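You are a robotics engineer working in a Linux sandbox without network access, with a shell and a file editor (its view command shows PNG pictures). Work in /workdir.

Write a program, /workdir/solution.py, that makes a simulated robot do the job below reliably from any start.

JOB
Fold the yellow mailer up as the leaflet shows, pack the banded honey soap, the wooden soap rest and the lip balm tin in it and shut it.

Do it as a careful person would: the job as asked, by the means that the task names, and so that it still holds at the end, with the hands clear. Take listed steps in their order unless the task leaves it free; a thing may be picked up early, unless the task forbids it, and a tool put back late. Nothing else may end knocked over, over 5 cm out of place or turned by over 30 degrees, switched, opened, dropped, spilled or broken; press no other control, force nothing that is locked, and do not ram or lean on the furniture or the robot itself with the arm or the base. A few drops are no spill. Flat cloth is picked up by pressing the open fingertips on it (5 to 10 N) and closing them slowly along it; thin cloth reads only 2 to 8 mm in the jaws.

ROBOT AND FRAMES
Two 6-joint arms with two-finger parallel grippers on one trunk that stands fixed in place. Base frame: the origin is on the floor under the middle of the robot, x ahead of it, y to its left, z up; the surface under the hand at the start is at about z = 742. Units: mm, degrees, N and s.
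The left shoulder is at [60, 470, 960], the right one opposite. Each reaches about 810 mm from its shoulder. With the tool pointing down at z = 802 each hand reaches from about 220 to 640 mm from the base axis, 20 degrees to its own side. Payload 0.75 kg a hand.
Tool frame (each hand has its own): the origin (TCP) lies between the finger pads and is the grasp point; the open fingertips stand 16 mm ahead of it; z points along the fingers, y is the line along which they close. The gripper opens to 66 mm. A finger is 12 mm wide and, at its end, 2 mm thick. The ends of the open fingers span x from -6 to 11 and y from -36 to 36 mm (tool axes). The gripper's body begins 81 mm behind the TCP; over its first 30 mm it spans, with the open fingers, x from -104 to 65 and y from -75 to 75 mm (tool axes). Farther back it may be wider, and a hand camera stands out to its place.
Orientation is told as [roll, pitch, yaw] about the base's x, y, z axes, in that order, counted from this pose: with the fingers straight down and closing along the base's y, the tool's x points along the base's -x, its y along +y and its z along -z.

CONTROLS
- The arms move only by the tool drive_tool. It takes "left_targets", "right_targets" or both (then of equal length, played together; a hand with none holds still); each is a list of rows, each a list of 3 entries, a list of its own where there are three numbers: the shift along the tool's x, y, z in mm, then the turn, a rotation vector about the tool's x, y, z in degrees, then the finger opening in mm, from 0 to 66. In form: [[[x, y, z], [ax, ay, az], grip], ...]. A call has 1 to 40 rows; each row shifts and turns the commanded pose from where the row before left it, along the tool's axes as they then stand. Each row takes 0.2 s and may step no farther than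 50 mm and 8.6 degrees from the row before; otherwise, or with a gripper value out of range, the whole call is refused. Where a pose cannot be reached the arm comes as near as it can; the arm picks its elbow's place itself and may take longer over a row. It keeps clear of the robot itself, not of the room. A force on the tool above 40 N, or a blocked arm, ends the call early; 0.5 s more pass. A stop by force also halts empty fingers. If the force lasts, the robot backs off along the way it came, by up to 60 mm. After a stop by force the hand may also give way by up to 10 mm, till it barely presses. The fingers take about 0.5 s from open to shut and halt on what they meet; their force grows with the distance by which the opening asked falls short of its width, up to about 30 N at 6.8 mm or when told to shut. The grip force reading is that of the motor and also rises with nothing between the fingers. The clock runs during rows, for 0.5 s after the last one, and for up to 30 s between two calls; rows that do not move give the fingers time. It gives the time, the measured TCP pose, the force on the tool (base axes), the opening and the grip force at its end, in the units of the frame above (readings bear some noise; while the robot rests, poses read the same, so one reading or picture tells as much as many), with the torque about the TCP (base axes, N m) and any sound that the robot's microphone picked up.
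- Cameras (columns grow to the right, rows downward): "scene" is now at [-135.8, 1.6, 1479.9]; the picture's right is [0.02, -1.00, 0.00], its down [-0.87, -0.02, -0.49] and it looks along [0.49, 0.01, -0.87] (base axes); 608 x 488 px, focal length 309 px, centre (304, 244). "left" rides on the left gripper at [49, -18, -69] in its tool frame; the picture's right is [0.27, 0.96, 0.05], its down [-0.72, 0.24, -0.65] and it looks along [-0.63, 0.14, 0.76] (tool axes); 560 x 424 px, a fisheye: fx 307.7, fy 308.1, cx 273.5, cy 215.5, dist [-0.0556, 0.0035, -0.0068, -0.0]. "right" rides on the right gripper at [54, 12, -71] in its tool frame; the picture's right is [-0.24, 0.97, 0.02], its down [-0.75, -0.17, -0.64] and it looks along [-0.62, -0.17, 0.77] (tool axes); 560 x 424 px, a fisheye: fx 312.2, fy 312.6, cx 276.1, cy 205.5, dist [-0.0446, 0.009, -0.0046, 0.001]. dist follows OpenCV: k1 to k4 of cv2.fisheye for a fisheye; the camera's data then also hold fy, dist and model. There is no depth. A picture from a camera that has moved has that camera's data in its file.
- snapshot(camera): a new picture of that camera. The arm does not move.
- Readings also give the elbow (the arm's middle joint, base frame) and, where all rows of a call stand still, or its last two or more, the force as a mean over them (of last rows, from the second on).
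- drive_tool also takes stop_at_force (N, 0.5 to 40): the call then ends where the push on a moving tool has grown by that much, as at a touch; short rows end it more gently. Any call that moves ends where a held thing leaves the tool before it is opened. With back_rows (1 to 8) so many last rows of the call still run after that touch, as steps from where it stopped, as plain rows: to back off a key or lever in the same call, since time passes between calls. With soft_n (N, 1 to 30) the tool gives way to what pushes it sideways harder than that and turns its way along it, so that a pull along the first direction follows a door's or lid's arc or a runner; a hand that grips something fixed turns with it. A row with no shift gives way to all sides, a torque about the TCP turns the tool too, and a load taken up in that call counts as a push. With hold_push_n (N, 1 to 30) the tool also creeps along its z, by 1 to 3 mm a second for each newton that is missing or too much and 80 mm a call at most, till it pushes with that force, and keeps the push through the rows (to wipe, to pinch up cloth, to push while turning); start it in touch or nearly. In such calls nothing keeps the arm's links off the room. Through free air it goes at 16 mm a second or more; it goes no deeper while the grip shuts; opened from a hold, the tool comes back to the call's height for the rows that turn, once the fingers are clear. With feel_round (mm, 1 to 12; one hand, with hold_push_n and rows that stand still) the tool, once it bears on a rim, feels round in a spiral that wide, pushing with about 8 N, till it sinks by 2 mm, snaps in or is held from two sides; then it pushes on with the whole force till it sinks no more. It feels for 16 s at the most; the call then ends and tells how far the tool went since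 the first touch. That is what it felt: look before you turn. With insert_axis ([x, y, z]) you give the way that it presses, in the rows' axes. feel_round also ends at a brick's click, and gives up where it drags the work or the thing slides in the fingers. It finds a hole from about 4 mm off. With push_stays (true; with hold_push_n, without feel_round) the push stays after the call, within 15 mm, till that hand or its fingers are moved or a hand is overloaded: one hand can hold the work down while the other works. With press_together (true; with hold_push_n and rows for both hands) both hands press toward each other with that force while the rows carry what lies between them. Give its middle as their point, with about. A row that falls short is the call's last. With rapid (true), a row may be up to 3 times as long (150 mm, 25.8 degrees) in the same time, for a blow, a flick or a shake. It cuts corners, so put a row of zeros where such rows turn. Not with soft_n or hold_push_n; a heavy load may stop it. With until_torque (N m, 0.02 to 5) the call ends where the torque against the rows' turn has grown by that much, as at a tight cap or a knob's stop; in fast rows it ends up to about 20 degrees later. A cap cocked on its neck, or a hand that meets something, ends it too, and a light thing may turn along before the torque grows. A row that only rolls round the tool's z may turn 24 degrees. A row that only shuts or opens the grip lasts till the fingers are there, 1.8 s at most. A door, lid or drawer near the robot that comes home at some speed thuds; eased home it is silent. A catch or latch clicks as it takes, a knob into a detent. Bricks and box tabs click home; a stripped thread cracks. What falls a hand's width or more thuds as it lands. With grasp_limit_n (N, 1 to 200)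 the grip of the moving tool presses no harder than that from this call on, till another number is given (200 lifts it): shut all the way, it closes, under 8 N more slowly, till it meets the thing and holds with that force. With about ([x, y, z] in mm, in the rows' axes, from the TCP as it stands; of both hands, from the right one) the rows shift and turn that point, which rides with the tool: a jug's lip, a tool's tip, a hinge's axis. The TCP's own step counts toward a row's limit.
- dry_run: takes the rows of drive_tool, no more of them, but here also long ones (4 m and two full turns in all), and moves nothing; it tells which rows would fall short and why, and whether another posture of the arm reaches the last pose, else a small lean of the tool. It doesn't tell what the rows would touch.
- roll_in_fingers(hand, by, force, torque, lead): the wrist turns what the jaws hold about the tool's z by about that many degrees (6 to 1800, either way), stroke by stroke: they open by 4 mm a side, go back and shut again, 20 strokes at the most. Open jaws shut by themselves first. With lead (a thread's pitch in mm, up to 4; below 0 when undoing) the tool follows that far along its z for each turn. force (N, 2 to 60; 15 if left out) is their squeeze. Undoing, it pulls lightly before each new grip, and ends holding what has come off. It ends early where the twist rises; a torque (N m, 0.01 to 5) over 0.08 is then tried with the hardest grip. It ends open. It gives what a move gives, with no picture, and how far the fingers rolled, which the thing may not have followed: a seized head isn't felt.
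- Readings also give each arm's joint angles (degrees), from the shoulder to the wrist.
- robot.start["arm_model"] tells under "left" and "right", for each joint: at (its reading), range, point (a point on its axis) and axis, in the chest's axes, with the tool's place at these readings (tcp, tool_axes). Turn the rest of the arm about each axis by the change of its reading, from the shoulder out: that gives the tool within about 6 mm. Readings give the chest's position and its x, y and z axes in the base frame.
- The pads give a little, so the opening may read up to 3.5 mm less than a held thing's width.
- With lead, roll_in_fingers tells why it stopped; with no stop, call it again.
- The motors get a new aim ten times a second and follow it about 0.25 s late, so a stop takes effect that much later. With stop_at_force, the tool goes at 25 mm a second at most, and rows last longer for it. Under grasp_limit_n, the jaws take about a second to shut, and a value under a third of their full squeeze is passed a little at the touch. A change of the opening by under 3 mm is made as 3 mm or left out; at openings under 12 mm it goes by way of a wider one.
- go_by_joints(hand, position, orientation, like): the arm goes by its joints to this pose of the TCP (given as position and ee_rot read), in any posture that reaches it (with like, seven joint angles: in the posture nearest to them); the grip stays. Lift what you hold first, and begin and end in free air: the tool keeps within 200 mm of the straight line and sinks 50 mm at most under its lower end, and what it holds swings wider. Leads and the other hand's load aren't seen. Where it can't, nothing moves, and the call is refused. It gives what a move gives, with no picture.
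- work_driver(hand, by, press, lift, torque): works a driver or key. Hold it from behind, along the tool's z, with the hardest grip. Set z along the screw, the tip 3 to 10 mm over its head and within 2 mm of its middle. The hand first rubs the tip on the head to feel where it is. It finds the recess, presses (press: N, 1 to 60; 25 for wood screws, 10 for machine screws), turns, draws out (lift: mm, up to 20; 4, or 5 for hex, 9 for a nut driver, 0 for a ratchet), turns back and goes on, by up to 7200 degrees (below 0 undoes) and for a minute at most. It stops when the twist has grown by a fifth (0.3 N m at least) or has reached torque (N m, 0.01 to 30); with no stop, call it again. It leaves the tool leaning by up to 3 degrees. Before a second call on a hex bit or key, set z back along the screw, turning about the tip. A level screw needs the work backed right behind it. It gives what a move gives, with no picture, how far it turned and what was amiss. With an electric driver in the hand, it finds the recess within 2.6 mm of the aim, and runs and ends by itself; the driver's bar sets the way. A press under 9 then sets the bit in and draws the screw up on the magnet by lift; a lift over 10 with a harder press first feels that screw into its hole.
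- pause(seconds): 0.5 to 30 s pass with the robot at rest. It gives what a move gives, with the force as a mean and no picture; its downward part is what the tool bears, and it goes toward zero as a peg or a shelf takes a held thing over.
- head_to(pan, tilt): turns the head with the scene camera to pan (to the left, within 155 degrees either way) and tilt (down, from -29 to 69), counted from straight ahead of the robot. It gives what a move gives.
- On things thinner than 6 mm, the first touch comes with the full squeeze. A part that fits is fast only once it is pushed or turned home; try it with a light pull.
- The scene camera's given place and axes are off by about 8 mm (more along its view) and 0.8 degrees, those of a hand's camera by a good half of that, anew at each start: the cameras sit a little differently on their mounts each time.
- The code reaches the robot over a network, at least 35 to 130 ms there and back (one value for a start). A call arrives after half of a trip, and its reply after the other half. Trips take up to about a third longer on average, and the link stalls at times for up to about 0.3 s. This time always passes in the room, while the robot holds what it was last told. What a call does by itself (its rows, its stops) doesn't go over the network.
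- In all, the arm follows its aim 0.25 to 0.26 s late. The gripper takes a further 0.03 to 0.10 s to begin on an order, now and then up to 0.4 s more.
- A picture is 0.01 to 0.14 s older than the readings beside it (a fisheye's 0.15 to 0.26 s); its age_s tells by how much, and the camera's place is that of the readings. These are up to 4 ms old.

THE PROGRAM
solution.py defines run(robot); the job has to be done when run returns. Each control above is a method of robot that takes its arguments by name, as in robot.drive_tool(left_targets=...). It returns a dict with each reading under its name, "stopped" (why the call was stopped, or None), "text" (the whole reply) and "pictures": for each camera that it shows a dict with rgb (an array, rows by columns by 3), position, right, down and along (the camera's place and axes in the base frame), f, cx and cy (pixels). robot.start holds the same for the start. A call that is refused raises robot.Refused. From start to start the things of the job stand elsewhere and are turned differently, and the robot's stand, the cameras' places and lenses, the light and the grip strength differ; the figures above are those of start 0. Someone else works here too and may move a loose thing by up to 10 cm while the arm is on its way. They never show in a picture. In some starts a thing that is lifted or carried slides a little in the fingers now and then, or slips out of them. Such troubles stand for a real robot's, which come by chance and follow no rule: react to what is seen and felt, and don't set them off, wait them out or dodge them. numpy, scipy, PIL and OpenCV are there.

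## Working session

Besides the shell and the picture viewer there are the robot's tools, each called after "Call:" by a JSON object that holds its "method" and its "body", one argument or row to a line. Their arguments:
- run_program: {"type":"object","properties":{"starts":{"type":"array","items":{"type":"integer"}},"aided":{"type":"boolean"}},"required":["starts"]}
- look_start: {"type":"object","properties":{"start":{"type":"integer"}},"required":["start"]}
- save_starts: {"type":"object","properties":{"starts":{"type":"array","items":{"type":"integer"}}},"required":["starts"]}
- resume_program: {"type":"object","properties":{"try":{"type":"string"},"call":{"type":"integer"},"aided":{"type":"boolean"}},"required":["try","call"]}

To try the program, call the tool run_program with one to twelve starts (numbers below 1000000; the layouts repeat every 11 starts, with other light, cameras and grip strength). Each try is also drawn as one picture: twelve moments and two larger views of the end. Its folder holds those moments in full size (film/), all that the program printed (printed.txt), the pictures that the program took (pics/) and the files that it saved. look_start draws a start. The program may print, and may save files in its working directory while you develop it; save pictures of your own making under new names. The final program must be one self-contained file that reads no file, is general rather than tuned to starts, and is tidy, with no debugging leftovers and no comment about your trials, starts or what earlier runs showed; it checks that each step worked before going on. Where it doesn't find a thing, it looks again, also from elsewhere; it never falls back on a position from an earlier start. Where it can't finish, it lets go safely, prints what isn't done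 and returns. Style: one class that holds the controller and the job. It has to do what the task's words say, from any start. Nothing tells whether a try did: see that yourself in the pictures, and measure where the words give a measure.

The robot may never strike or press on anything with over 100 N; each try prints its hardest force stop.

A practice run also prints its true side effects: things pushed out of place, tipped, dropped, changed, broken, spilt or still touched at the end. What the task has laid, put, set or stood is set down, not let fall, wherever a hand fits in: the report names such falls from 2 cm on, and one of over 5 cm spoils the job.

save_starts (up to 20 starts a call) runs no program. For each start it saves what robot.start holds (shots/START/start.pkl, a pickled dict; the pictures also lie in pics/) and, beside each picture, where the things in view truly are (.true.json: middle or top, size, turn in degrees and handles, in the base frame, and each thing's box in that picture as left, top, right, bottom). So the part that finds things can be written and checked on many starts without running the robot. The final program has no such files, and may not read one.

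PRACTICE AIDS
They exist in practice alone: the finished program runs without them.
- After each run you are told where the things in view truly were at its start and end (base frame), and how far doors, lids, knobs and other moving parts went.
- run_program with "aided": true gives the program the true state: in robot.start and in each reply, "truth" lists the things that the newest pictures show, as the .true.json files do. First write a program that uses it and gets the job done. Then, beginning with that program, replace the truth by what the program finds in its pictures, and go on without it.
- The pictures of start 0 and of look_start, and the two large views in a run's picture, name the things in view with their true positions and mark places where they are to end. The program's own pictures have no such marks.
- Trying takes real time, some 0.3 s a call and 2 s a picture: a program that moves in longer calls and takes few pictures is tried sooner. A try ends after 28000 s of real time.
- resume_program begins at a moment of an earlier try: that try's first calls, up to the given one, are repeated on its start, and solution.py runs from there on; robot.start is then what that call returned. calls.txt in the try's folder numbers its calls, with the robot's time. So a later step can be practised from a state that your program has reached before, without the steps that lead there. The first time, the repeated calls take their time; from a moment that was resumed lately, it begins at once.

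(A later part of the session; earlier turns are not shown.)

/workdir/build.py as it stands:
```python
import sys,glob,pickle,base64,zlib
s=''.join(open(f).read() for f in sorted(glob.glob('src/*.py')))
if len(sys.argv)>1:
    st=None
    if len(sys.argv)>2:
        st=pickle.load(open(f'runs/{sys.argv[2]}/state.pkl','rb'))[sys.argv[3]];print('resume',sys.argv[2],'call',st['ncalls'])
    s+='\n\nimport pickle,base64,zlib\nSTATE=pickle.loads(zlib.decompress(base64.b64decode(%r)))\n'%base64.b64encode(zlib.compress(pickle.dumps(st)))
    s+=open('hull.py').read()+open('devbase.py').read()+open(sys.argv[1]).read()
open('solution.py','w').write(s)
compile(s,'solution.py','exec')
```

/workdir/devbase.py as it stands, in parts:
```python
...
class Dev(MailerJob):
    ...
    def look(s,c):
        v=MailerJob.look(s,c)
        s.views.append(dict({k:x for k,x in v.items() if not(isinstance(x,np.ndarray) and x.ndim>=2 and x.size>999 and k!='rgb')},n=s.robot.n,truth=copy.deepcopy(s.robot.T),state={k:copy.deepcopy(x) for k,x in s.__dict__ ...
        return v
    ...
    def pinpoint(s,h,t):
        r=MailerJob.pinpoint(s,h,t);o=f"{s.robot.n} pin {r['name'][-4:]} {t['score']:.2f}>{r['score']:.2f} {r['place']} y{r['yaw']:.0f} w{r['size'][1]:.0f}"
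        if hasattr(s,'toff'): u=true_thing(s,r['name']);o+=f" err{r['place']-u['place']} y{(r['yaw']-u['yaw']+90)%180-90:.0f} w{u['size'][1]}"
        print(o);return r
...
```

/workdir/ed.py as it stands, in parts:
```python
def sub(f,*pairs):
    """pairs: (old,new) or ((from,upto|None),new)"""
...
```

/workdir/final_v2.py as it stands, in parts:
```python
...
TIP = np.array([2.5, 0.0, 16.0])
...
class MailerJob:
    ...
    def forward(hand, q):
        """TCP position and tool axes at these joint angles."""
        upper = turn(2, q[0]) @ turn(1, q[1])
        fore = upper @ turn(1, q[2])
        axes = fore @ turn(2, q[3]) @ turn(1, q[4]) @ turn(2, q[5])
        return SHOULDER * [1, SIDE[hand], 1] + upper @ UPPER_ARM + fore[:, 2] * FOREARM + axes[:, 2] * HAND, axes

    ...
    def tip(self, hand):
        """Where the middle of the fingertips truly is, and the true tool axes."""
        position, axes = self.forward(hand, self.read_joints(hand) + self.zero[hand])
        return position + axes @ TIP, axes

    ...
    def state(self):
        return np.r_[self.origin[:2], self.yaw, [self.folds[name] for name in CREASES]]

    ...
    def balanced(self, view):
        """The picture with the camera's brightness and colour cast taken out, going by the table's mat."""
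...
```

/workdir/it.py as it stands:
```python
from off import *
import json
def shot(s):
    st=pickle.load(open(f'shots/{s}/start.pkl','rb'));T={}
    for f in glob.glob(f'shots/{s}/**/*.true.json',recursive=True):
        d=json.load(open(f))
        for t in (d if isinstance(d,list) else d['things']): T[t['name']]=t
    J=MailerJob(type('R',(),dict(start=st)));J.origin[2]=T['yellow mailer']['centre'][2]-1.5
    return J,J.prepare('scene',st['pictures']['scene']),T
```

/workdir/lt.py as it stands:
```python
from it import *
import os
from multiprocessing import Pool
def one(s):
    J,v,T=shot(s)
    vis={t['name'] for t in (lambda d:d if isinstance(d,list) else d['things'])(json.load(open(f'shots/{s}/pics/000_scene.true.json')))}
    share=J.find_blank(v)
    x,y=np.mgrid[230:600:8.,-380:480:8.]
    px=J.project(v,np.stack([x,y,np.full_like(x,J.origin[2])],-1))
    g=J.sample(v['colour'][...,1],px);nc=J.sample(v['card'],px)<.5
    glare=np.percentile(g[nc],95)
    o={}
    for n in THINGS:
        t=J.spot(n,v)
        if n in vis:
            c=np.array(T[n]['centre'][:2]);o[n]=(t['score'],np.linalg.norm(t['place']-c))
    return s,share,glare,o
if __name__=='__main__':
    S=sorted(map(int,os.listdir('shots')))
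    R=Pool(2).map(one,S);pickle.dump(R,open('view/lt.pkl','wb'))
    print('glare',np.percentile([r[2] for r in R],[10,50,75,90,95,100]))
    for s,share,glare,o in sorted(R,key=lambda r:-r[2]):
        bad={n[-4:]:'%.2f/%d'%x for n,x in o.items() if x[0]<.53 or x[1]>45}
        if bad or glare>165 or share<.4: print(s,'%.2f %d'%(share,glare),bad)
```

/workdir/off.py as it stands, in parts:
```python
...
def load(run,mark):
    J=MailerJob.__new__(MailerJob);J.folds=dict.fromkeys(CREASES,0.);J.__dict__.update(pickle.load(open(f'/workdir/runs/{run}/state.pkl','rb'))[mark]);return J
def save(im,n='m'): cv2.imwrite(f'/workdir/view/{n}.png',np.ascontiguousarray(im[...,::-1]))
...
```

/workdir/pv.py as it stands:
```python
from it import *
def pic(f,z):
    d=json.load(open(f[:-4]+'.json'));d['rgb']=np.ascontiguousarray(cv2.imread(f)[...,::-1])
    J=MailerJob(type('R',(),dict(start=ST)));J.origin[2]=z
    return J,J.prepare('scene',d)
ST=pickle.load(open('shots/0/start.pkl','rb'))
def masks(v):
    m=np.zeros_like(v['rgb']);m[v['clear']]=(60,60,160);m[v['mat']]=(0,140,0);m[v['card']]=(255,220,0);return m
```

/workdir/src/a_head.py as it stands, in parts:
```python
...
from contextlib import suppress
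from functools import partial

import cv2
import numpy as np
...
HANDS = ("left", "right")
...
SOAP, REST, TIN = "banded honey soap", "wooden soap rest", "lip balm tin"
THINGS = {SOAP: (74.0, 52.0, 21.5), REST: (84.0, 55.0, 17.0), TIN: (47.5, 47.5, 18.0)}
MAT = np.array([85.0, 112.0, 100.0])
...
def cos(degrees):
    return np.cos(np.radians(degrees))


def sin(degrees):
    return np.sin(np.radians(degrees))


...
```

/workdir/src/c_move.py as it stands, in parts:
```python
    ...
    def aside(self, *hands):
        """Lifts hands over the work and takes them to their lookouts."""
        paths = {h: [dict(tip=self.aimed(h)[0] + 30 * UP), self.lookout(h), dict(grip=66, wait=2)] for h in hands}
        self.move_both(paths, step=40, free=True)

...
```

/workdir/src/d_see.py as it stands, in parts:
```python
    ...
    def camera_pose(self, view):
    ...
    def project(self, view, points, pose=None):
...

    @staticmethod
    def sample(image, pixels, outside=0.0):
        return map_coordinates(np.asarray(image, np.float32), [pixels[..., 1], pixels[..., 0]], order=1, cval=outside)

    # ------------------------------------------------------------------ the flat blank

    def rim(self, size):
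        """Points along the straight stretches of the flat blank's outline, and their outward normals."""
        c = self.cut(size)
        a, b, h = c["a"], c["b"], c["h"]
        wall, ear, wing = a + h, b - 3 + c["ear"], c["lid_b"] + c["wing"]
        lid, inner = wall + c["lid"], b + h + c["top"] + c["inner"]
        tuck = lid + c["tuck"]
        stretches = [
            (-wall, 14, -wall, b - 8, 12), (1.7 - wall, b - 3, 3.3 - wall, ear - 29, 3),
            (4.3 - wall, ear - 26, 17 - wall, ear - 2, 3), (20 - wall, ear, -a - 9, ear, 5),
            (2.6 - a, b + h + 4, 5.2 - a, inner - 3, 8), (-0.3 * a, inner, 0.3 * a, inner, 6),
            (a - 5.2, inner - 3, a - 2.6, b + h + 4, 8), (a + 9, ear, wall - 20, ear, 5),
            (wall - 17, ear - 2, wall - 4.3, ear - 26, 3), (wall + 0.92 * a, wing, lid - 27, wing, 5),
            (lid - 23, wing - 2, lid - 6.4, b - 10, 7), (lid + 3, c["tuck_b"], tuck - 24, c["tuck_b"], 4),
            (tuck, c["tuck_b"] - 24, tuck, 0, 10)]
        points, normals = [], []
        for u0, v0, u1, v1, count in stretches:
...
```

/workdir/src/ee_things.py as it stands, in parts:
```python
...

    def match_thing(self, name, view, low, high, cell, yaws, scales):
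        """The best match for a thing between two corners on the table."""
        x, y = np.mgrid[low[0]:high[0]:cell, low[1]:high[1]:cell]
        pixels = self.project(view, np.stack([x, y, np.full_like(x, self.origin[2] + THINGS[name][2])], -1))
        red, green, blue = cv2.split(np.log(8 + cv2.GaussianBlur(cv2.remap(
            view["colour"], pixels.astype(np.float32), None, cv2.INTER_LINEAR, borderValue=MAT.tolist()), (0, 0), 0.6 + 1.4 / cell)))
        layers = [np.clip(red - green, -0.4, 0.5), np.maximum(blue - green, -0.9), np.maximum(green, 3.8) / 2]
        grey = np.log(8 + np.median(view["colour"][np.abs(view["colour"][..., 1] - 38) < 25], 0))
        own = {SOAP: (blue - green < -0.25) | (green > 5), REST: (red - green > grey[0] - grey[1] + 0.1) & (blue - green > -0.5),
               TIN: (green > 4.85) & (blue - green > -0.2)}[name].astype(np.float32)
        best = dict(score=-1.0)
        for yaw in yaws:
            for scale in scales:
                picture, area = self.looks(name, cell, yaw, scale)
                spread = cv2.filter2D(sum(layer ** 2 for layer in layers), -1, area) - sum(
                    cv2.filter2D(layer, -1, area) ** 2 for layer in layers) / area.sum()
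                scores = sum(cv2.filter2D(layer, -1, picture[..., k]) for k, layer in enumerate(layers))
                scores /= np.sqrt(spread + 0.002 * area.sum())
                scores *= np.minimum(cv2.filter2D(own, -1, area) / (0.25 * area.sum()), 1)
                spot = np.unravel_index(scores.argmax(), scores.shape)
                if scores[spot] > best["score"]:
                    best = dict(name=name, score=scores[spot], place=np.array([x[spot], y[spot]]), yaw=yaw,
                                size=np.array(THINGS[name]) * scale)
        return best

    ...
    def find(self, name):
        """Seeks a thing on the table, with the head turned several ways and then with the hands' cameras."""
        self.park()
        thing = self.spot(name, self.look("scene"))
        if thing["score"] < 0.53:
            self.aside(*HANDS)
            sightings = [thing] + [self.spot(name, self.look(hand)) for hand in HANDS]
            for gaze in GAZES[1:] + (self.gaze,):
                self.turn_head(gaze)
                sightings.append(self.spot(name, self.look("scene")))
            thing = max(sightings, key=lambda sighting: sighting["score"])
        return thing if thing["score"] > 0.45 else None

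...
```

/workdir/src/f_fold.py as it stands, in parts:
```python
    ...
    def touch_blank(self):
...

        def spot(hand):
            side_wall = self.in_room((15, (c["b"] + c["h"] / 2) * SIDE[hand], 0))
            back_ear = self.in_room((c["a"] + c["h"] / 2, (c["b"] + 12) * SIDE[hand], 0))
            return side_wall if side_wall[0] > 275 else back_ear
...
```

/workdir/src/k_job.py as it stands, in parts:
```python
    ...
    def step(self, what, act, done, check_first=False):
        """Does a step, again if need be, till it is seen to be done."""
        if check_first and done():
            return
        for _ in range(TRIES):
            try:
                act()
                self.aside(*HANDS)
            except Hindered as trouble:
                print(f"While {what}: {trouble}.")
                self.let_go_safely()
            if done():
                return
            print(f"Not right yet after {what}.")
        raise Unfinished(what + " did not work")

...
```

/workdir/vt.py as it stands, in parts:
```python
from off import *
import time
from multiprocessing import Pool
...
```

View /workdir/view/m.png

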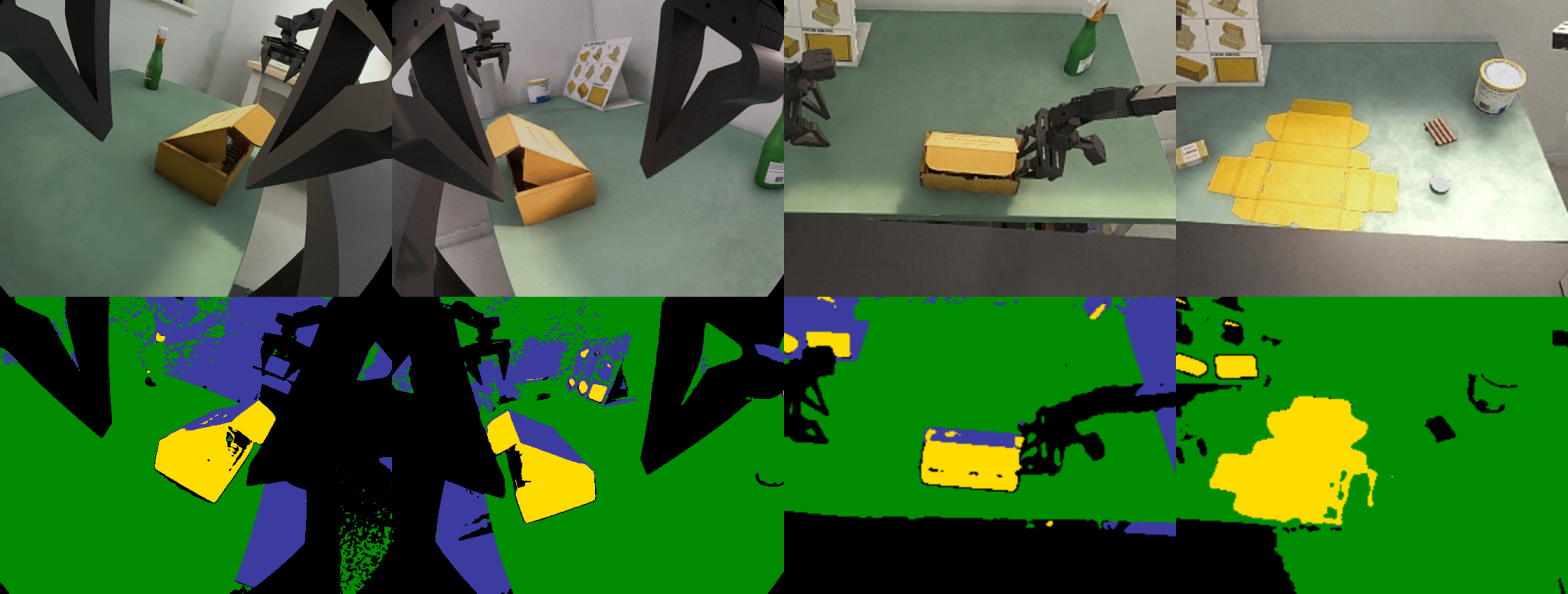

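```bash
cd /workdir; ls -d runs/*/views.pkl | cut -d/ -f2 | tr '\n' ' '; python3 - <<'E'
from pv import *
import os
np.set_printoptions(precision=3)
def table(J,v):
    x, y = np.meshgrid(np.arange(220, 620, 8.0), np.arange(-420, 560, 8.0))
    pixels = J.project(v, np.stack([x, y, np.full_like(x, J.origin[2])], -1))
    t = cv2.remap(cv2.blur(v["rgb"],(5,5)), pixels.astype(np.float32), None, cv2.INTER_LINEAR).reshape(-1, 3).astype(float)
    return t[(t[:, 2] > 0.62 * t[:, :2].max(1)) & (t[:, 1] > 25)]
def old(t): return np.median(t[t[:, 1] >= 0.62 * np.percentile(t[:, 1], 80)], 0)
def new(t,p=60,k=30):
    g=(t[:,1]-t[:,0])/(t[:,1]+k);return np.median(t[g>=np.percentile(g,p)],0)
R={}
F=[(f,742) for d in sorted(glob.glob('runs/07[2-5]*')) for c in('scene','left','right') for f in sorted(glob.glob(d+f'/pics/*{c}.png'))[2::14]]
for f,z in F:
    J,v=pic(f,z);t=table(J,v)
    if len(t)<50: continue
    im=v['rgb'].astype(float);grey=np.median(im[(np.abs(v['colour'][...,1]-40)<22)&~v['card']],0);card=np.median(im[v['card']],0)
    for n,fn in dict(old=old,n60=new,n40=lambda t:new(t,40),n75=lambda t:new(t,75)).items():
        m=fn(t);g=np.log(grey*MAT/m);c=np.log(card*MAT/m)
        R.setdefault((n,'scene' in f),[]).append([g[0]-g[1],g[2]-g[1],c[0]-c[1],c[0]-c[2],c[1],*np.log(m/old(t))])
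for k,r in sorted(R.items()): r=np.array(r);print(k,len(r),np.median(r,0),'sd',r.std(0)[:5],'min',r.min(0)[[0,2]])
for f,pts in (('runs/075_start120/pics/608_left.png',[(330,170),(420,108),(300,100),(330,380)]),('runs/075_start120/pics/609_right.png',[(220,195),(200,380)]),):
    J,v=pic(f,732)
    for x,y in pts: print(f[-12:],(x,y),v['rgb'][423-y,559-x],v['colour'][423-y,559-x].round())
J,v=pic('runs/075_start127/pics/064_scene.png',746);t=table(J,v);print(old(t),new(t))
for x,y in [(328,266),(368,262),(385,262),(280,225),(200,220),(310,280)]: print((x,y),v['rgb'][y,x],v['colour'][y,x].round(),(v['rgb'][y,x]*MAT/new(t)).round())
E
```

```text
005_start3 006_start3 007_start3 008_start3 009_start3 010_start3 011_start3 012_start3 013_start3 014_start0 014_start1 015_start0 016_start0 017_start0 018_start0 019_start0 020_start0 021_start0 022_start0 022_start5 022_start9 023_start0 024_start0 025_start0 026_start0 027_start0 028_start0 029_start0 030_start0 031_start0 032_start0 033_start0 034_start0 035_start0 036_start0 037_start0 038_start0 039_start0 040_start0 041_start0 042_start0 043_start0 044_start0 045_start0 046_start0 047_start0 048_start0 049_start0 050_start0 051_start0 052_start0 053_start0 054_start0 055_start0 056_start0 057_start0 058_start0 059_start1 059_start2 059_start3 059_start9 061_start0 061_start1 061_start2 061_start4 062_start0 063_start0 064_start1 064_start2 064_start3 064_start4 064_start5 065_start5 066_start5 067_start10 067_start6 067_start7 067_start8 067_start9 068_start10 069_start2 069_start8 070_start8 071_start40 071_start42 071_start43 071_start44 071_start45 ('n40', False) 212 [-0.07  -0.086  0.151  1.274  4.863 -0.019  0.     0.   ] sd [0.042 0.056 0.065 0.333 0.228] min [-0.156 -0.032]
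('n40', True) 123 [-0.063  0.014  0.155  1.262  4.882 -0.031 -0.017 -0.017] sd [0.032 0.045 0.056 0.269 0.178] min [-0.112 -0.003]
('n60', False) 212 [-0.064 -0.088  0.155  1.278  4.86  -0.012  0.     0.   ] sd [0.04  0.056 0.063 0.335 0.23 ] min [-0.149 -0.027]
('n60', True) 123 [-0.057  0.009  0.158  1.281  4.901 -0.057 -0.034 -0.03 ] sd [0.031 0.045 0.056 0.265 0.181] min [-0.11   0.005]
('n75', False) 212 [-0.056 -0.087  0.163  1.276  4.866 -0.021 -0.003  0.   ] sd [0.041 0.056 0.063 0.333 0.232] min [-0.143 -0.026]
('n75', True) 123 [-0.052  0.005  0.168  1.281  4.915 -0.07  -0.043 -0.034] sd [0.033 0.046 0.057 0.265 0.181] min [-0.106  0.009]
('old', False) 212 [-0.088 -0.08   0.135  1.243  4.843  0.     0.     0.   ] sd [0.045 0.055 0.067 0.335 0.229] min [-0.192 -0.113]
('old', True) 123 [-0.085  0.015  0.14   1.24   4.856  0.     0.     0.   ] sd [0.037 0.04  0.064 0.277 0.177] min [-0.186 -0.062]
608_left.png (330, 170) [55 42 14] [42. 35. 12.]
608_left.png (420, 108) [124 120 111] [ 96. 100.  98.]
608_left.png (300, 100) [75 56 19] [58. 47. 17.]
608_left.png (330, 380) [152 177 141] [117. 148. 125.]
09_right.png (220, 195) [81 57 27] [53. 44. 21.]
09_right.png (200, 380) [188 202 175] [122. 157. 135.]
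[207. 219. 193.] [103. 117. 105.]
(328, 266) [231 228 130] [ 95. 117.  67.] [191. 218. 124.]
(368, 262) [221 219 219] [ 91. 113. 113.] [182. 210. 209.]
(385, 262) [234 245 221] [ 96. 126. 115.] [193. 235. 210.]
(280, 225) [234 198  64] [ 96. 102.  33.] [193. 190.  61.]
(200, 220) [ 88 101  92] [36. 52. 48.] [73. 97. 88.]
(310, 280) [239 230 127] [ 98. 118.  66.] [197. 220. 121.]
```

```bash
cd /workdir && cat ed.py | head -20; ls src; python3 - <<'E'
from ed import sub
sub('d',('''(red - blue > 0.22 * (red + blue + 20))''','''(red - blue > np.minimum(0.22 * (red + blue + 20), 42))'''),
('''        table = cv2.remap(view["rgb"], pixels''','''        table = cv2.remap(cv2.blur(view["rgb"], (5, 5)), pixels'''),
('''        mat = np.median(table[table[:, 1] >= 0.62 * np.percentile(table[:, 1], 80)], 0)
''','''        greenness = (table[:, 1] - table[:, 0]) / (table[:, 1] + 30)
        mat = np.median(table[greenness >= np.median(greenness)], 0)
'''),
('''going by the table's mat.''','''going by the mat where it has least glare.'''))
E
python3 - <<'E'
from pv import *
def diff(v):
    r,g,b=cv2.split(cv2.GaussianBlur(v['colour'],(0,0),1.));old=(r-b>.22*(r+b+20))&(g-b>.4*(r-b));return v['card']&~old
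P='runs/075_start120/pics/'
F=[P+n+'.png' for n in('608_left','609_right','619_scene')]+['runs/075_start127/pics/064_scene.png']
A=[f for d in sorted(glob.glob('runs/07[2-5]*')) if d[-3:] not in('120','127') for f in sorted(glob.glob(d+'/pics/*.png'))[30::7]]
n=[cv2.erode(diff(pic(f,742)[1]).astype(np.uint8),np.ones((3,3))).sum() for f in A];print(np.percentile(n,[50,90,99,100]))
seen=set()
for k in np.argsort(n)[::-1]:
    r=A[k].split('/')[1]
    if r not in seen and len(F)<12: F.append(A[k]);seen.add(r)
T=[]
for f in F:
    J,v=pic(f,740);a=v['rgb'].copy();a[diff(v)]=(255,0,255);a[v['card']&~diff(v)]//=2
    a=cv2.resize(a[130:342,180:460],(560,424)) if 'scene' in f else a[::-1,::-1]
    T.append(cv2.resize(a,None,fx=.6,fy=.6,interpolation=cv2.INTER_AREA))
save(np.vstack([np.hstack(T[k:k+4]) for k in(0,4,8)]))
E
```

```text
def sub(f,*pairs):
    """pairs: (old,new) or ((from,upto|None),new)"""
    f=f if '.' in f else __import__('glob').glob(f'/workdir/src/{f}_*')[0];s=open(f).read()
    for a,b in pairs:
        if isinstance(a,tuple):
            i=s.index(a[0]);j=s.index(a[1],i) if a[1] else len(s);s=s[:i]+b+s[j:]
        else:
            assert a in s,(f,a);s=s.replace(a,b)
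    open(f,'w').write(s)
a_head.py
b_kin.py
c_move.py
cc_box.py
d_see.py
e_locate.py
ee_things.py
f_fold.py
g_ears.py
h_sides.py
i_pack.py
j_lid.py
k_job.py
[  41.   352.   908.2 3359. ]
```

View /workdir/view/m.png

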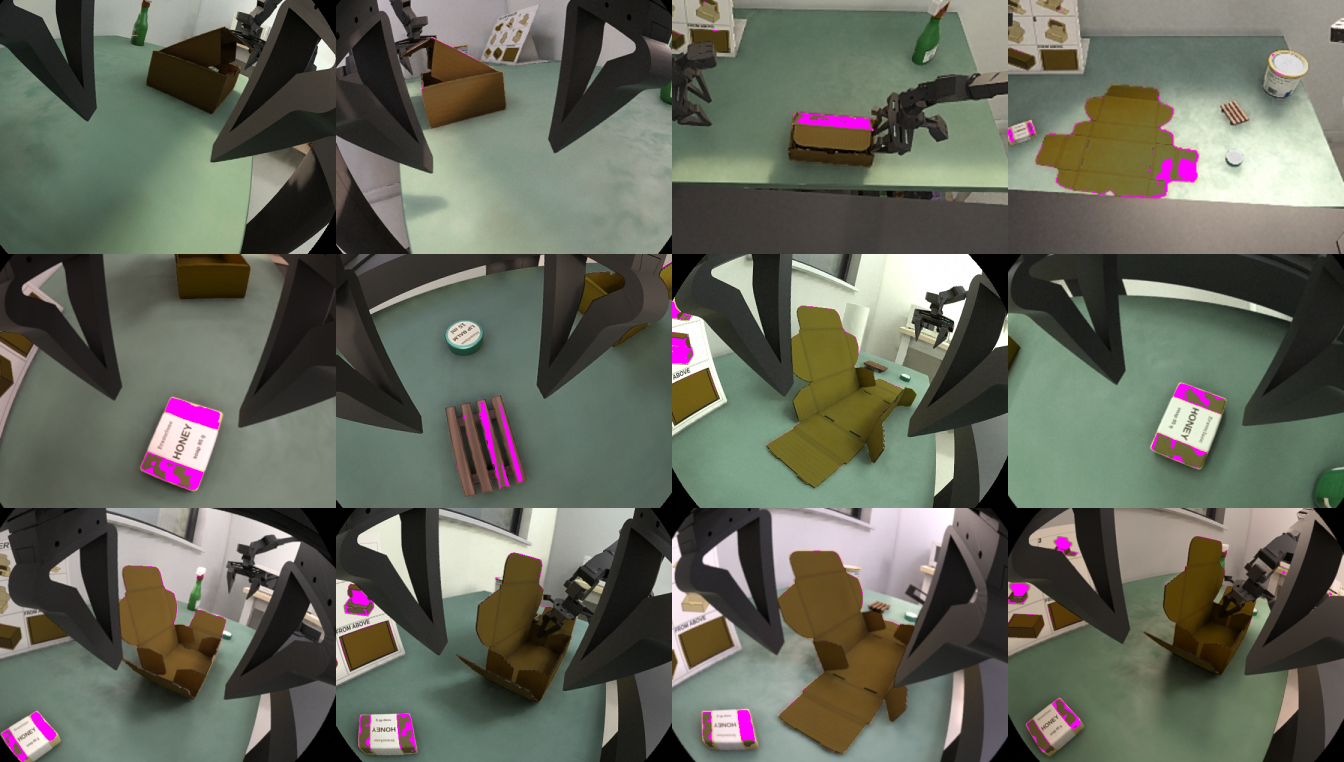

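```bash
cd /workdir && cat > tt.py <<'E'
from pv import *
import os
from multiprocessing import Pool
def cases():
    C=[]
    for s in sorted(map(int,os.listdir('shots'))):
        d=json.load(open(f'shots/{s}/pics/000_scene.true.json'));d=d if isinstance(d,list) else d['things']
        J,v,T=shot(s)
        if any(t['name']==TIN for t in d): C.append((s,J,v,T[TIN]['centre'][:2]))
    for n in('064','071','074','077','080'): C.append(('127/'+n,*pic(f'runs/075_start127/pics/{n}_scene.png',745.5),(343,-194)))
    return C
C=cases();x,y=np.mgrid[210:720:4.,-620:680:4.];L=[]
for s,J,v,c in C:
    px=J.project(v,np.stack([x,y,np.full_like(x,J.origin[2]+18)],-1))
    L.append(cv2.split(np.log(8+cv2.GaussianBlur(cv2.remap(v['colour'],px.astype(np.float32),None,cv2.INTER_LINEAR,borderValue=MAT.tolist()),(0,0),.95))))
def tpl(white,side,shift,cell=4.,width=47.5):
    X,Y=np.mgrid[-64:64.1:cell,-64:64.1:cell];o=np.hypot(X,Y)-.47*width;o2=np.minimum(np.hypot(X+shift,Y),np.hypot(X,Y))-.53*width
    top=np.clip(.5-o/(cell+2),0,1)[...,None];body=np.clip(.5-o2/(cell+2),0,1)[...,None]
    p=top*white+(1-top)*body*side;a=o<7+3*cell;p=(p-p[a].mean(0))*a[...,None];return p/np.linalg.norm(p),a.astype(float)
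def ev(V):
    R=[]
    for (s,J,v,c),(r,g,b) in zip(C,L):
        lay=[np.clip(r-g,-.4,.5),np.maximum(b-g,-.9),np.maximum(g,3.8)/2];own=((g>4.85)&(b-g>-.2)).astype(np.float32);S=-1
        for t in V:
            p,a=tpl(*t);sp=cv2.filter2D(sum(l**2 for l in lay),-1,a)-sum(cv2.filter2D(l,-1,a)**2 for l in lay)/a.sum()
            S=np.maximum(S,sum(cv2.filter2D(l,-1,p[...,k]) for k,l in enumerate(lay))/np.sqrt(sp+.002*a.sum())*np.minimum(cv2.filter2D(own,-1,a)/(.25*a.sum()),1))
        d=np.hypot(x-c[0],y-c[1]);R.append((S[d<45].max(),S[d>60].max()))
    R=np.array(R);o=np.argsort(R[:,0]-R[:,1])[:5]
    return f'{V}\n   true p0,5,50 {np.percentile(R[:,0],[0,5,50])*100} false p50,95,100 {np.percentile(R[:,1],[50,95,100])*100} '+' '.join('%s:%.2f/%.2f'%(C[k][0],*R[k]) for k in o)+f' g{R[-5:,0]*100}'
if __name__=='__main__':
    W=(.25,.1,.3);O=(W,(0,0,0),0);G=(-.25,-.05,-.25)
    print(*Pool(2).map(ev,[[O],[(W,G,0)],[(W,G,10)],[((.25,.1,.2),G,10)],[((.2,.1,.15),(-.15,0,-.4),10)],[((.2,.1,.2),(-.1,0,-.4),12)],[(W,G,10),((.08,.1,0),(-.1,0,-.5),10)],[O,((.08,.1,0),(-.1,0,-.5),10)]]),sep='\n')
E
time python3 tt.py
```

```text
[((0.25, 0.1, 0.3), (0, 0, 0), 0)]
   true p0,5,50 [27.6 49.2 74.7] false p50,95,100 [44.2 55.2 61.9] 127/077:0.28/0.43 127/074:0.28/0.42 127:0.28/0.42 127/080:0.28/0.40 127/071:0.28/0.40 g[27.6 28.3 28.  27.8 27.6]
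[((0.25, 0.1, 0.3), (-0.25, -0.05, -0.25), 0)]
   true p0,5,50 [25.4 44.3 70. ] false p50,95,100 [38.8 48.7 54.3] 127/074:0.26/0.38 127:0.26/0.37 127/077:0.27/0.37 127/071:0.26/0.36 127/080:0.26/0.34 g[25.4 26.3 26.3 26.8 25.5]
[((0.25, 0.1, 0.3), (-0.25, -0.05, -0.25), 10)]
   true p0,5,50 [43.8 48.3 77.3] false p50,95,100 [43.7 49.4 53.8] 1087:0.45/0.45 127/074:0.44/0.42 127/064:0.44/0.42 127:0.45/0.40 1054:0.52/0.46 g[43.9 45.5 43.8 46.2 44.2]
[((0.25, 0.1, 0.2), (-0.25, -0.05, -0.25), 10)]
   true p0,5,50 [39.6 49.1 73.4] false p50,95,100 [42.8 47.5 50.8] 1087:0.40/0.43 1054:0.49/0.45 29:0.51/0.46 1021:0.49/0.44 1052:0.54/0.48 g[48.6 50.1 48.8 51.3 49.1]
[((0.2, 0.1, 0.15), (-0.15, 0, -0.4), 10)]
   true p0,5,50 [33.1 47.5 68.9] false p50,95,100 [43.7 46.9 49.9] 1087:0.33/0.44 1021:0.46/0.47 1054:0.45/0.45 1096:0.44/0.44 1030:0.44/0.42 g[58.2 58.  58.4 58.9 57.7]
[((0.2, 0.1, 0.2), (-0.1, 0, -0.4), 12)]
   true p0,5,50 [35.1 51.  72.5] false p50,95,100 [47.4 52.  56.4] 1087:0.35/0.49 1030:0.46/0.49 1096:0.48/0.50 1021:0.50/0.52 1054:0.47/0.48 g[57.4 57.5 55.6 56.9 56.1]
[((0.25, 0.1, 0.3), (-0.25, -0.05, -0.25), 10), ((0.08, 0.1, 0), (-0.1, 0, -0.5), 10)]
   true p0,5,50 [44.6 54.7 77.3] false p50,95,100 [44.8 49.8 60.2] 1087:0.45/0.45 1019:0.61/0.60 1054:0.52/0.46 1096:0.52/0.46 1052:0.56/0.50 g[67.9 67.  67.5 65.  66.9]
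[((0.25, 0.1, 0.3), (0, 0, 0), 0), ((0.08, 0.1, 0), (-0.1, 0, -0.5), 10)]
   true p0,5,50 [47.4 55.9 74.7] false p50,95,100 [45.2 56.1 61.9] 1030:0.49/0.50 1019:0.61/0.60 1087:0.47/0.45 1074:0.63/0.60 1052:0.56/0.51 g[67.9 67.  67.5 65.  66.9]
real	0m16.079s
user	0m26.510s
sys	0m1.364s
```

```bash
cd /workdir && python3 - <<'E'
from ed import sub
sub('ee',(('    @staticmethod\n    def looks','    def match_thing'),'''    @staticmethod
    def looks(name, cell, yaw, scale, foot, glare):
        """How a thing stands out from the mat from above, in red, blue and brightness, and the area that counts.

        foot is where its underside appears beside its top; glare is how far the mat round it has paled toward white."""
        length, width, _ = np.array(THINGS[name]) * scale
        x, y = np.mgrid[-64:64.1:cell, -64:64.1:cell]
        along, across = np.abs(x * cos(yaw) + y * sin(yaw)), np.abs(y * cos(yaw) - x * sin(yaw))
        outside = np.hypot(x, y) - 0.47 * width if name == TIN else np.maximum(along - length / 2, across - width / 2)
        white, honey, wood, green = np.array([(0.25, 0.1, 0.3), (0.35, -0.5, 0.17), (0.5, 0.0, -0.35), (-0.2, -0.05, -0.25)])
        if name == TIN:
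            parts = [(np.minimum(np.hypot(x, y), np.hypot(x - foot[0], y - foot[1])) - 0.52 * width, green), (outside, white)]
        else:
            parts = [(outside, np.where((along < 0.26 * length)[..., None], white, honey) if name == SOAP else wood)]
        picture = glare * white * (0.3, 0, 1)
        for distance, tint in parts:
            picture = picture + np.clip(0.5 - distance / (cell + 2), 0, 1)[..., None] * (tint - picture)
        area = outside < 7 + 3 * cell
        picture = (picture - picture[area].mean(0)) * area[..., None]
        return picture / np.linalg.norm(picture), area.astype(float)

'''),
(('        best = dict(score=-1.0)','    def spot'),'''        eye = self.camera_pose(view)[0] - np.r_[np.add(low, high) / 2, self.origin[2]]
        foot = 0.8 * THINGS[name][2] * eye[:2] / eye[2]
        best = dict(score=-1.0)
        for yaw, scale, glare in product(yaws, scales, (0, 1.2) if name == TIN else (0,)):
            picture, area = self.looks(name, cell, yaw, scale, foot, glare)
            spread = cv2.filter2D(sum(layer ** 2 for layer in layers), -1, area) - sum(
                cv2.filter2D(layer, -1, area) ** 2 for layer in layers) / area.sum()
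            scores = sum(cv2.filter2D(layer, -1, picture[..., k]) for k, layer in enumerate(layers))
            scores /= np.sqrt(spread + 0.002 * area.sum())
            scores *= np.minimum(cv2.filter2D(own, -1, area) / (0.25 * area.sum()), 1)
            spot = np.unravel_index(scores.argmax(), scores.shape)
            if scores[spot] > best["score"]:
                best = dict(name=name, score=scores[spot], place=np.array([x[spot], y[spot]]), yaw=yaw,
                            size=np.array(THINGS[name]) * scale)
        return best

'''),
('''            self.aside(*HANDS)
            sightings = [thing] + [self.spot(name, self.look(hand)) for hand in HANDS]
''','''            sightings = [thing] + [self.spot(name, self.look(hand)) for hand in HANDS]
            self.aside(*HANDS)
            sightings += [self.spot(name, self.look(hand)) for hand in HANDS]
'''),
('''with the head turned several ways and then with the hands' cameras.''','''if need be with the hands' cameras from two places each and with the head turned several ways.'''))
sub('a',('from functools import partial\n','from functools import partial\nfrom itertools import product\n'))
E
python3 lt.py; sed -n 1,200p devbase.py | grep -n -A14 "def look\|def pinpoint"; cat e9.py
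```

```text
glare [127.3 147.2 169.3 192.7 211.6 243.1]
1055 1.00 243 {'rest': '0.52/10'}
1004 0.97 239 {'rest': '0.37/18'}
127 0.81 229 {}
1030 0.71 227 {' tin': '0.48/17'}
1056 0.79 222 {}
1096 0.75 217 {}
1018 0.79 215 {}
3 1.00 211 {}
1082 0.95 209 {}
1010 0.91 208 {}
1026 1.00 206 {}
1084 0.79 204 {}
37 0.93 196 {}
1046 0.94 193 {}
1021 0.92 192 {}
1086 1.00 192 {}
1091 0.77 189 {}
1006 0.82 188 {}
10 1.00 185 {}
1036 0.77 185 {}
1013 0.94 183 {}
20 0.94 181 {}
1015 0.96 180 {}
1088 1.00 180 {}
1095 0.79 179 {}
1049 0.94 179 {}
1085 0.75 176 {}
1080 0.77 176 {}
22 0.82 174 {}
18 0.72 171 {}
1098 0.89 171 {}
1023 0.82 171 {}
1057 1.00 171 {}
1020 0.97 171 {}
38 0.83 170 {}
31 0.92 168 {}
1044 0.96 168 {'rest': '0.14/336'}
1045 0.83 165 {}
9 0.91 164 {'rest': '0.53/21'}
1024 0.96 161 {'rest': '0.49/5'}
1054 0.94 157 {' tin': '0.52/1'}
1041 0.73 148 {' tin': '0.49/17'}
1093 0.91 143 {'soap': '0.78/46'}
1027 0.92 140 {'rest': '0.41/8'}
1011 1.00 136 {'rest': '0.52/30'}
1087 0.85 121 {'rest': '0.29/771', ' tin': '0.47/803'}
26:    def look(s,c):
27-        v=MailerJob.look(s,c)
28-        s.views.append(dict({k:x for k,x in v.items() if not(isinstance(x,np.ndarray) and x.ndim>=2 and x.size>999 and k!='rgb')},n=s.robot.n,truth=copy.deepcopy(s.robot.T),state={k:copy.deepcopy(x) for k,x in s.__dict__.items() if k in('origin','yaw','size','zero','mount','folds')}))
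29-        return v
30-    def true_pose(s):
31-        m=s.robot.T['yellow mailer'];return np.array(m['centre']),m['yaw']+90
32-    def true_frame(s):
33-        c,y=s.true_pose()
34-        if not hasattr(s,'toff'): s.toff=(s.origin-c,s.yaw-y)
35-        return c+s.toff[0],y+s.toff[1]
36-    def true_folds(s): return {n:t['now'] for n,t in s.robot.T.items() if n in CREASES}
37-    def sync(s):
38-        o,s.yaw=s.true_frame();s.origin=np.r_[o[:2],s.origin[2]];s.folds.update(s.true_folds())
39-    def near(s,h):
40-        if not hasattr(s,'toff'): return ''
--
73:    def pinpoint(s,h,t):
74-        r=MailerJob.pinpoint(s,h,t);o=f"{s.robot.n} pin {r['name'][-4:]} {t['score']:.2f}>{r['score']:.2f} {r['place']} y{r['yaw']:.0f} w{r['size'][1]:.0f}"
75-        if hasattr(s,'toff'): u=true_thing(s,r['name']);o+=f" err{r['place']-u['place']} y{(r['yaw']-u['yaw']+90)%180-90:.0f} w{u['size'][1]}"
76-        print(o);return r
77-    def step(s,what,act,done,**k):
78-        n=[0]
79-        def a():
80-            n[0]+=1
81-            if n[0]>1: print('RETRY',what)
82-            if n[0]>DEVTRIES: raise Unfinished('dev stop')
83-            try: act()
84-            except Hindered as e: print(s.robot.n,'HINDERED:',e);raise
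85-        MailerJob.step(s,what,a,done,**k)
86-    def send(s,plans,**o):
87-        r=MailerJob.send(s,plans,**o);s.last=list(plans)

def experiment(J):
    if not STATE: print('>> -1');J.lay_out();J.mark('0')
    else: J.locate(*HANDS)
    for what,act in list(J.stages())[1:][J.nstep:STOP[0]]:
        print('>>',J.nstep,what);act();J.nstep+=1;J.mark(str(J.nstep))
        if 'pack' in what and J.robot.T: thing_tr(J)
    print('DONE',J.nstep,{k:round(v) for k,v in J.true_folds().items() if abs(v-90)>5})
```

```bash
cd /workdir && grep -n -A6 "def true_thing" devbase.py; cat > pt.py <<'E'
from off import *
import final_v2 as O
from multiprocessing import Pool
def one(run):
    out=[]
    try: S=pickle.load(open(f'runs/{run}/state.pkl','rb'))['0']
    except Exception: return out
    for v in pickle.load(open(f'runs/{run}/views.pkl','rb')):
        if 'group' in v or v['camera']=='scene' or not v['state']['zero']['left'].any(): continue
        for n in THINGS:
            if n not in v['truth']: continue
            c=np.array(v['truth'][n]['centre'])+S['toff'][0];r=[]
            for K in (O.MailerJob,MailerJob):
                J=K.__new__(K);J.__dict__.update(S);J.__dict__.update(v['state']);h=v['camera']
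                p,R=J.forward(h,v['joints'][h]+J.zero[h]);tip=p+R@TIP
                if np.linalg.norm(tip[:2]-c[:2])>25 or abs(tip[2]-J.origin[2]-100)>15: break
                w=dict(v);w['colour']=J.balanced(w);J.look=lambda h:w
                t=J.pinpoint(h,dict(name=n,place=tip[:2]));r+=[100*t['score'],*(t['place']-c[:2]),t['size'][1]-sorted(v['truth'][n]['size'][:2])[0]]
            if r: out.append((n,r))
    return out
if __name__=='__main__':
    R=sum(Pool(2).map(one,[d[5:] for d in sorted(glob.glob('runs/06[479]*')+glob.glob('runs/071*'))]),[])
    for n in THINGS:
        a=np.array([r for m,r in R if m==n]);print(n,len(a),'\n mean',a.mean(0),'\n sd',a.std(0),'\n min',a.min(0),'\n max',a.max(0))
E
python3 pt.py; python3 vt.py 071_start40 071_start42 071_start43 071_start44 071_start45 069_start2 | cut -c1-900
```

```text
112:def true_thing(J,n):
113-    t=J.robot.T[n];return dict(place=(np.array(t['centre'])+J.toff[0])[:2],yaw=t['yaw']+J.toff[1],size=t['size'],round='tin' in n)
114-def thing_tr(J):
115-    o,y=J.true_frame()
116-    for n in ('banded honey soap','wooden soap rest','lip balm tin'):
117-        t=J.robot.T.get(n)
118-        if t: print('  ',n[-4:],((np.array(t['centre'])+J.toff[0]-o)@turn(2,y)).round(),t['yaw']-round(y),t.get('tilt'),end='')
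banded honey soap 28 
 mean [87.4  0.9  0.2  0.4 87.4  0.9  0.2  0.4] 
 sd [2.2 2.8 1.5 0.8 2.2 2.8 1.5 0.8] 
 min [83.2 -3.8 -2.  -0.5 83.2 -3.8 -2.  -0.5] 
 max [90.7  4.9  2.8  1.5 90.7  4.9  2.8  1.5]
wooden soap rest 37 
 mean [83.   0.6 -0.5  0.2 82.9  0.6 -0.5  0.2] 
 sd [4.6 2.2 1.7 0.9 4.6 2.2 1.7 0.9] 
 min [70.2 -2.6 -4.  -1.4 70.1 -2.6 -4.  -1.4] 
 max [90.7  4.8  1.9  2.  90.7  4.8  1.9  2. ]
lip balm tin 34 
 mean [82.5 -0.5 -0.4 -3.3 80.3 -0.3 -0.3 -2.5] 
 sd [4.5 2.  1.4 2.  4.9 2.1 1.4 1.6] 
 min [69.2 -3.5 -4.9 -7.3 63.1 -3.5 -4.9 -7.3] 
 max [90.6  3.5  1.8 -0.3 85.8  4.5  1.8 -0.3]multiprocessing.pool.RemoteTraceback: 
"""
Traceback (most recent call last):
  File "/workdir/vt.py", line 30, in test
    vs=[redo(J,x) for x in vs];t=time.time();n=J.interpret(vs,worked);t=time.time()-t
        ~~~~^^^^^
  File "/workdir/vt.py", line 13, in redo
    J.read_joints=lambda h:v['joints'][h];w=J.prepare('scene',v);return dict(w,**{k:v[k] for k in('camera','joints','seat','opening')})
                                                                                    ~^^^
KeyError: 'opening'
"""

The above exception was the direct cause of the following exception:

Traceback (most recent call last):
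  File "/workdir/vt.py", line 39, in <module>
    else: print(*Pool(2).map(test,sys.argv[1:]),sep='\n')
                 ~~~~~~~~~~~^^^^^^^^^^^^^^^^^^^
KeyError: 'opening'
```

```bash
cd /workdir && sed -i "s/J.read_joints=lambda h:v\['joints'\]\[h\];w=J.prepare('scene',v);return dict(w,\*\*{k:v\[k\] for k in('camera','joints','seat','opening')})/J.read_joints=lambda h:v['joints'][h];w=J.prepare('scene',v);return dict(w,**{k:v[k] for k in('camera','joints','seat')})/" vt.py && sed -i "s/^import time$/import time,os\nif os.environ.get('OLD'):\n    import final_v2 as O;MailerJob.prepare=O.MailerJob.prepare;MailerJob.balanced=O.MailerJob.balanced/" vt.py
python3 - <<'E'
from pv import *
W={n:[] for n in THINGS}
for s in range(1001,1060):
    J,v,T=shot(s)
    for n in THINGS:
        if n in T: W[n].append(sorted(T[n]['size'][:2])[0])
print({n:(min(w),max(w)) for n,w in W.items()})
for run,z,fs in(('074_start111',742,slice(3,9)),):
    for f in sorted(glob.glob(f'runs/{run}/pics/*scene.png'))[fs]:
        J,v=pic(f,z);t=J.spot(TIN,v);print(f[-22:],t['place'],round(t['score'],2))
for run,z,n in(('073_start106',745,TIN),('075_start122',742,REST)):
    last=None
    for f in sorted(glob.glob(f'runs/{run}/pics/*scene.png'))[2:]:
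        J,v=pic(f,z);t=J.spot(n,v,(210,-620),(720,-100))
        if t['score']>.55 and (last is None or np.linalg.norm(t['place']-last)>9): last=t['place'];print(f[-22:],n[-4:],t['place'],round(t['score'],2))
E
R="071_start40 071_start42 071_start43 071_start44 071_start45 069_start2"; OLD=1 python3 vt.py $R > view/old.txt;  python3 vt.py $R > view/new.txt; for f in old new; do grep mean view/$f.txt; grep -o ";" view/$f.txt | wc -l; done
```

```text
{'banded honey soap': (49.0, 55.0), 'wooden soap rest': (51.0, 59.0), 'lip balm tin': (44.0, 51.0)}
111/pics/061_scene.png [ 366. -212.] 0.78
111/pics/063_scene.png [ 366. -212.] 0.78
111/pics/065_scene.png [ 366. -212.] 0.78
111/pics/066_scene.png [ 366. -212.] 0.78
111/pics/093_scene.png [ 410. -152.] 0.8
111/pics/095_scene.png [ 410. -152.] 0.8
106/pics/021_scene.png  tin [ 306. -312.] 0.56
106/pics/452_scene.png  tin [ 378. -272.] 0.83
122/pics/021_scene.png rest [ 538. -212.] 0.83
122/pics/114_scene.png rest [ 542. -236.] 0.87
122/pics/452_scene.png rest [ 482. -208.] 0.66
 mean [ 0.3  0.2 -0.5  0.4] sd [0.6 0.9 0.3 0.2]
 mean [ 0.3 -0.4 -0.   0.4] sd [0.6 0.7 0.2 0.2]
 mean [-0.3  0.8  0.5  0.4] sd [0.7 0.8 0.3 0.2]
 mean [-0.3 -0.1 -0.3  0.4] sd [0.5 0.8 0.3 0.2]
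 mean [ 0.4 -0.1  0.1  0.4] sd [0.6 1.  0.3 0.2]
 mean [-0.2  0.   0.2  0.4] sd [0.6 0.8 0.3 0.2]
80
 mean [ 0.3  0.1 -0.5  0.4] sd [0.7 0.9 0.3 0.2]
 mean [ 0.3 -0.4 -0.   0.4] sd [0.6 0.7 0.2 0.2]
 mean [-0.3  0.8  0.5  0.4] sd [0.7 0.8 0.3 0.2]
 mean [-0.3 -0.2 -0.3  0.4] sd [0.5 0.8 0.3 0.2]
 mean [ 0.4 -0.1  0.1  0.4] sd [0.6 1.  0.3 0.2]
 mean [-0.2  0.   0.2  0.4] sd [0.6 0.8 0.3 0.2]
81
```

```bash
cd /workdir && python3 - <<'E'
from ed import sub
sub('i',('''+ 1 - thing["size"][1]) > 7''','''+ 1 - THINGS[thing["name"]][1]) > 7'''))
E
grep -n "DEVTRIES *=" *.py; sed -i 's/^DEVTRIES *= *[0-9]*/DEVTRIES=4/' devbase.py; python3 build.py e9.py; cat q; cat s
```

```text
devbase.py:3:DEVTRIES=3;STOP=[99];LOG=[];PICS=[];QUIET=['let_go','feel_card','park','aside','views_of_blank','unhand']
#!/bin/bash
for d in $(ls -d /workdir/runs/* | tail -${1:-1}); do echo "## ${d##*/}"; awk '/^>> /{k=$2} /EXC|HINDERED|WRIST|RETRY|VERR|DONE|SURVEY/ || (/!!/ && !/held thing|click/){print k": "$0}' $d/printed.txt | sed 's/  */ /g; s/\[ /[/g; s/-0\b/0/g' | cut -c1-${2:-170} | head -${3:-14}; done
#!/bin/bash
# ./s run fromstep tostep [width]
awk -v a=$2 -v b=${3:-$2} '/^>> /{k=$2} k!="" && k>=a && k<=b && !/== mark/' /workdir/runs/$1/printed.txt | sed 's/  */ /g; s/\[ /[/g; s/ y0 t0//; s/ t0//; s/ <>//g; s/-0\b/0/g' | cut -c1-${4:-170}
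```

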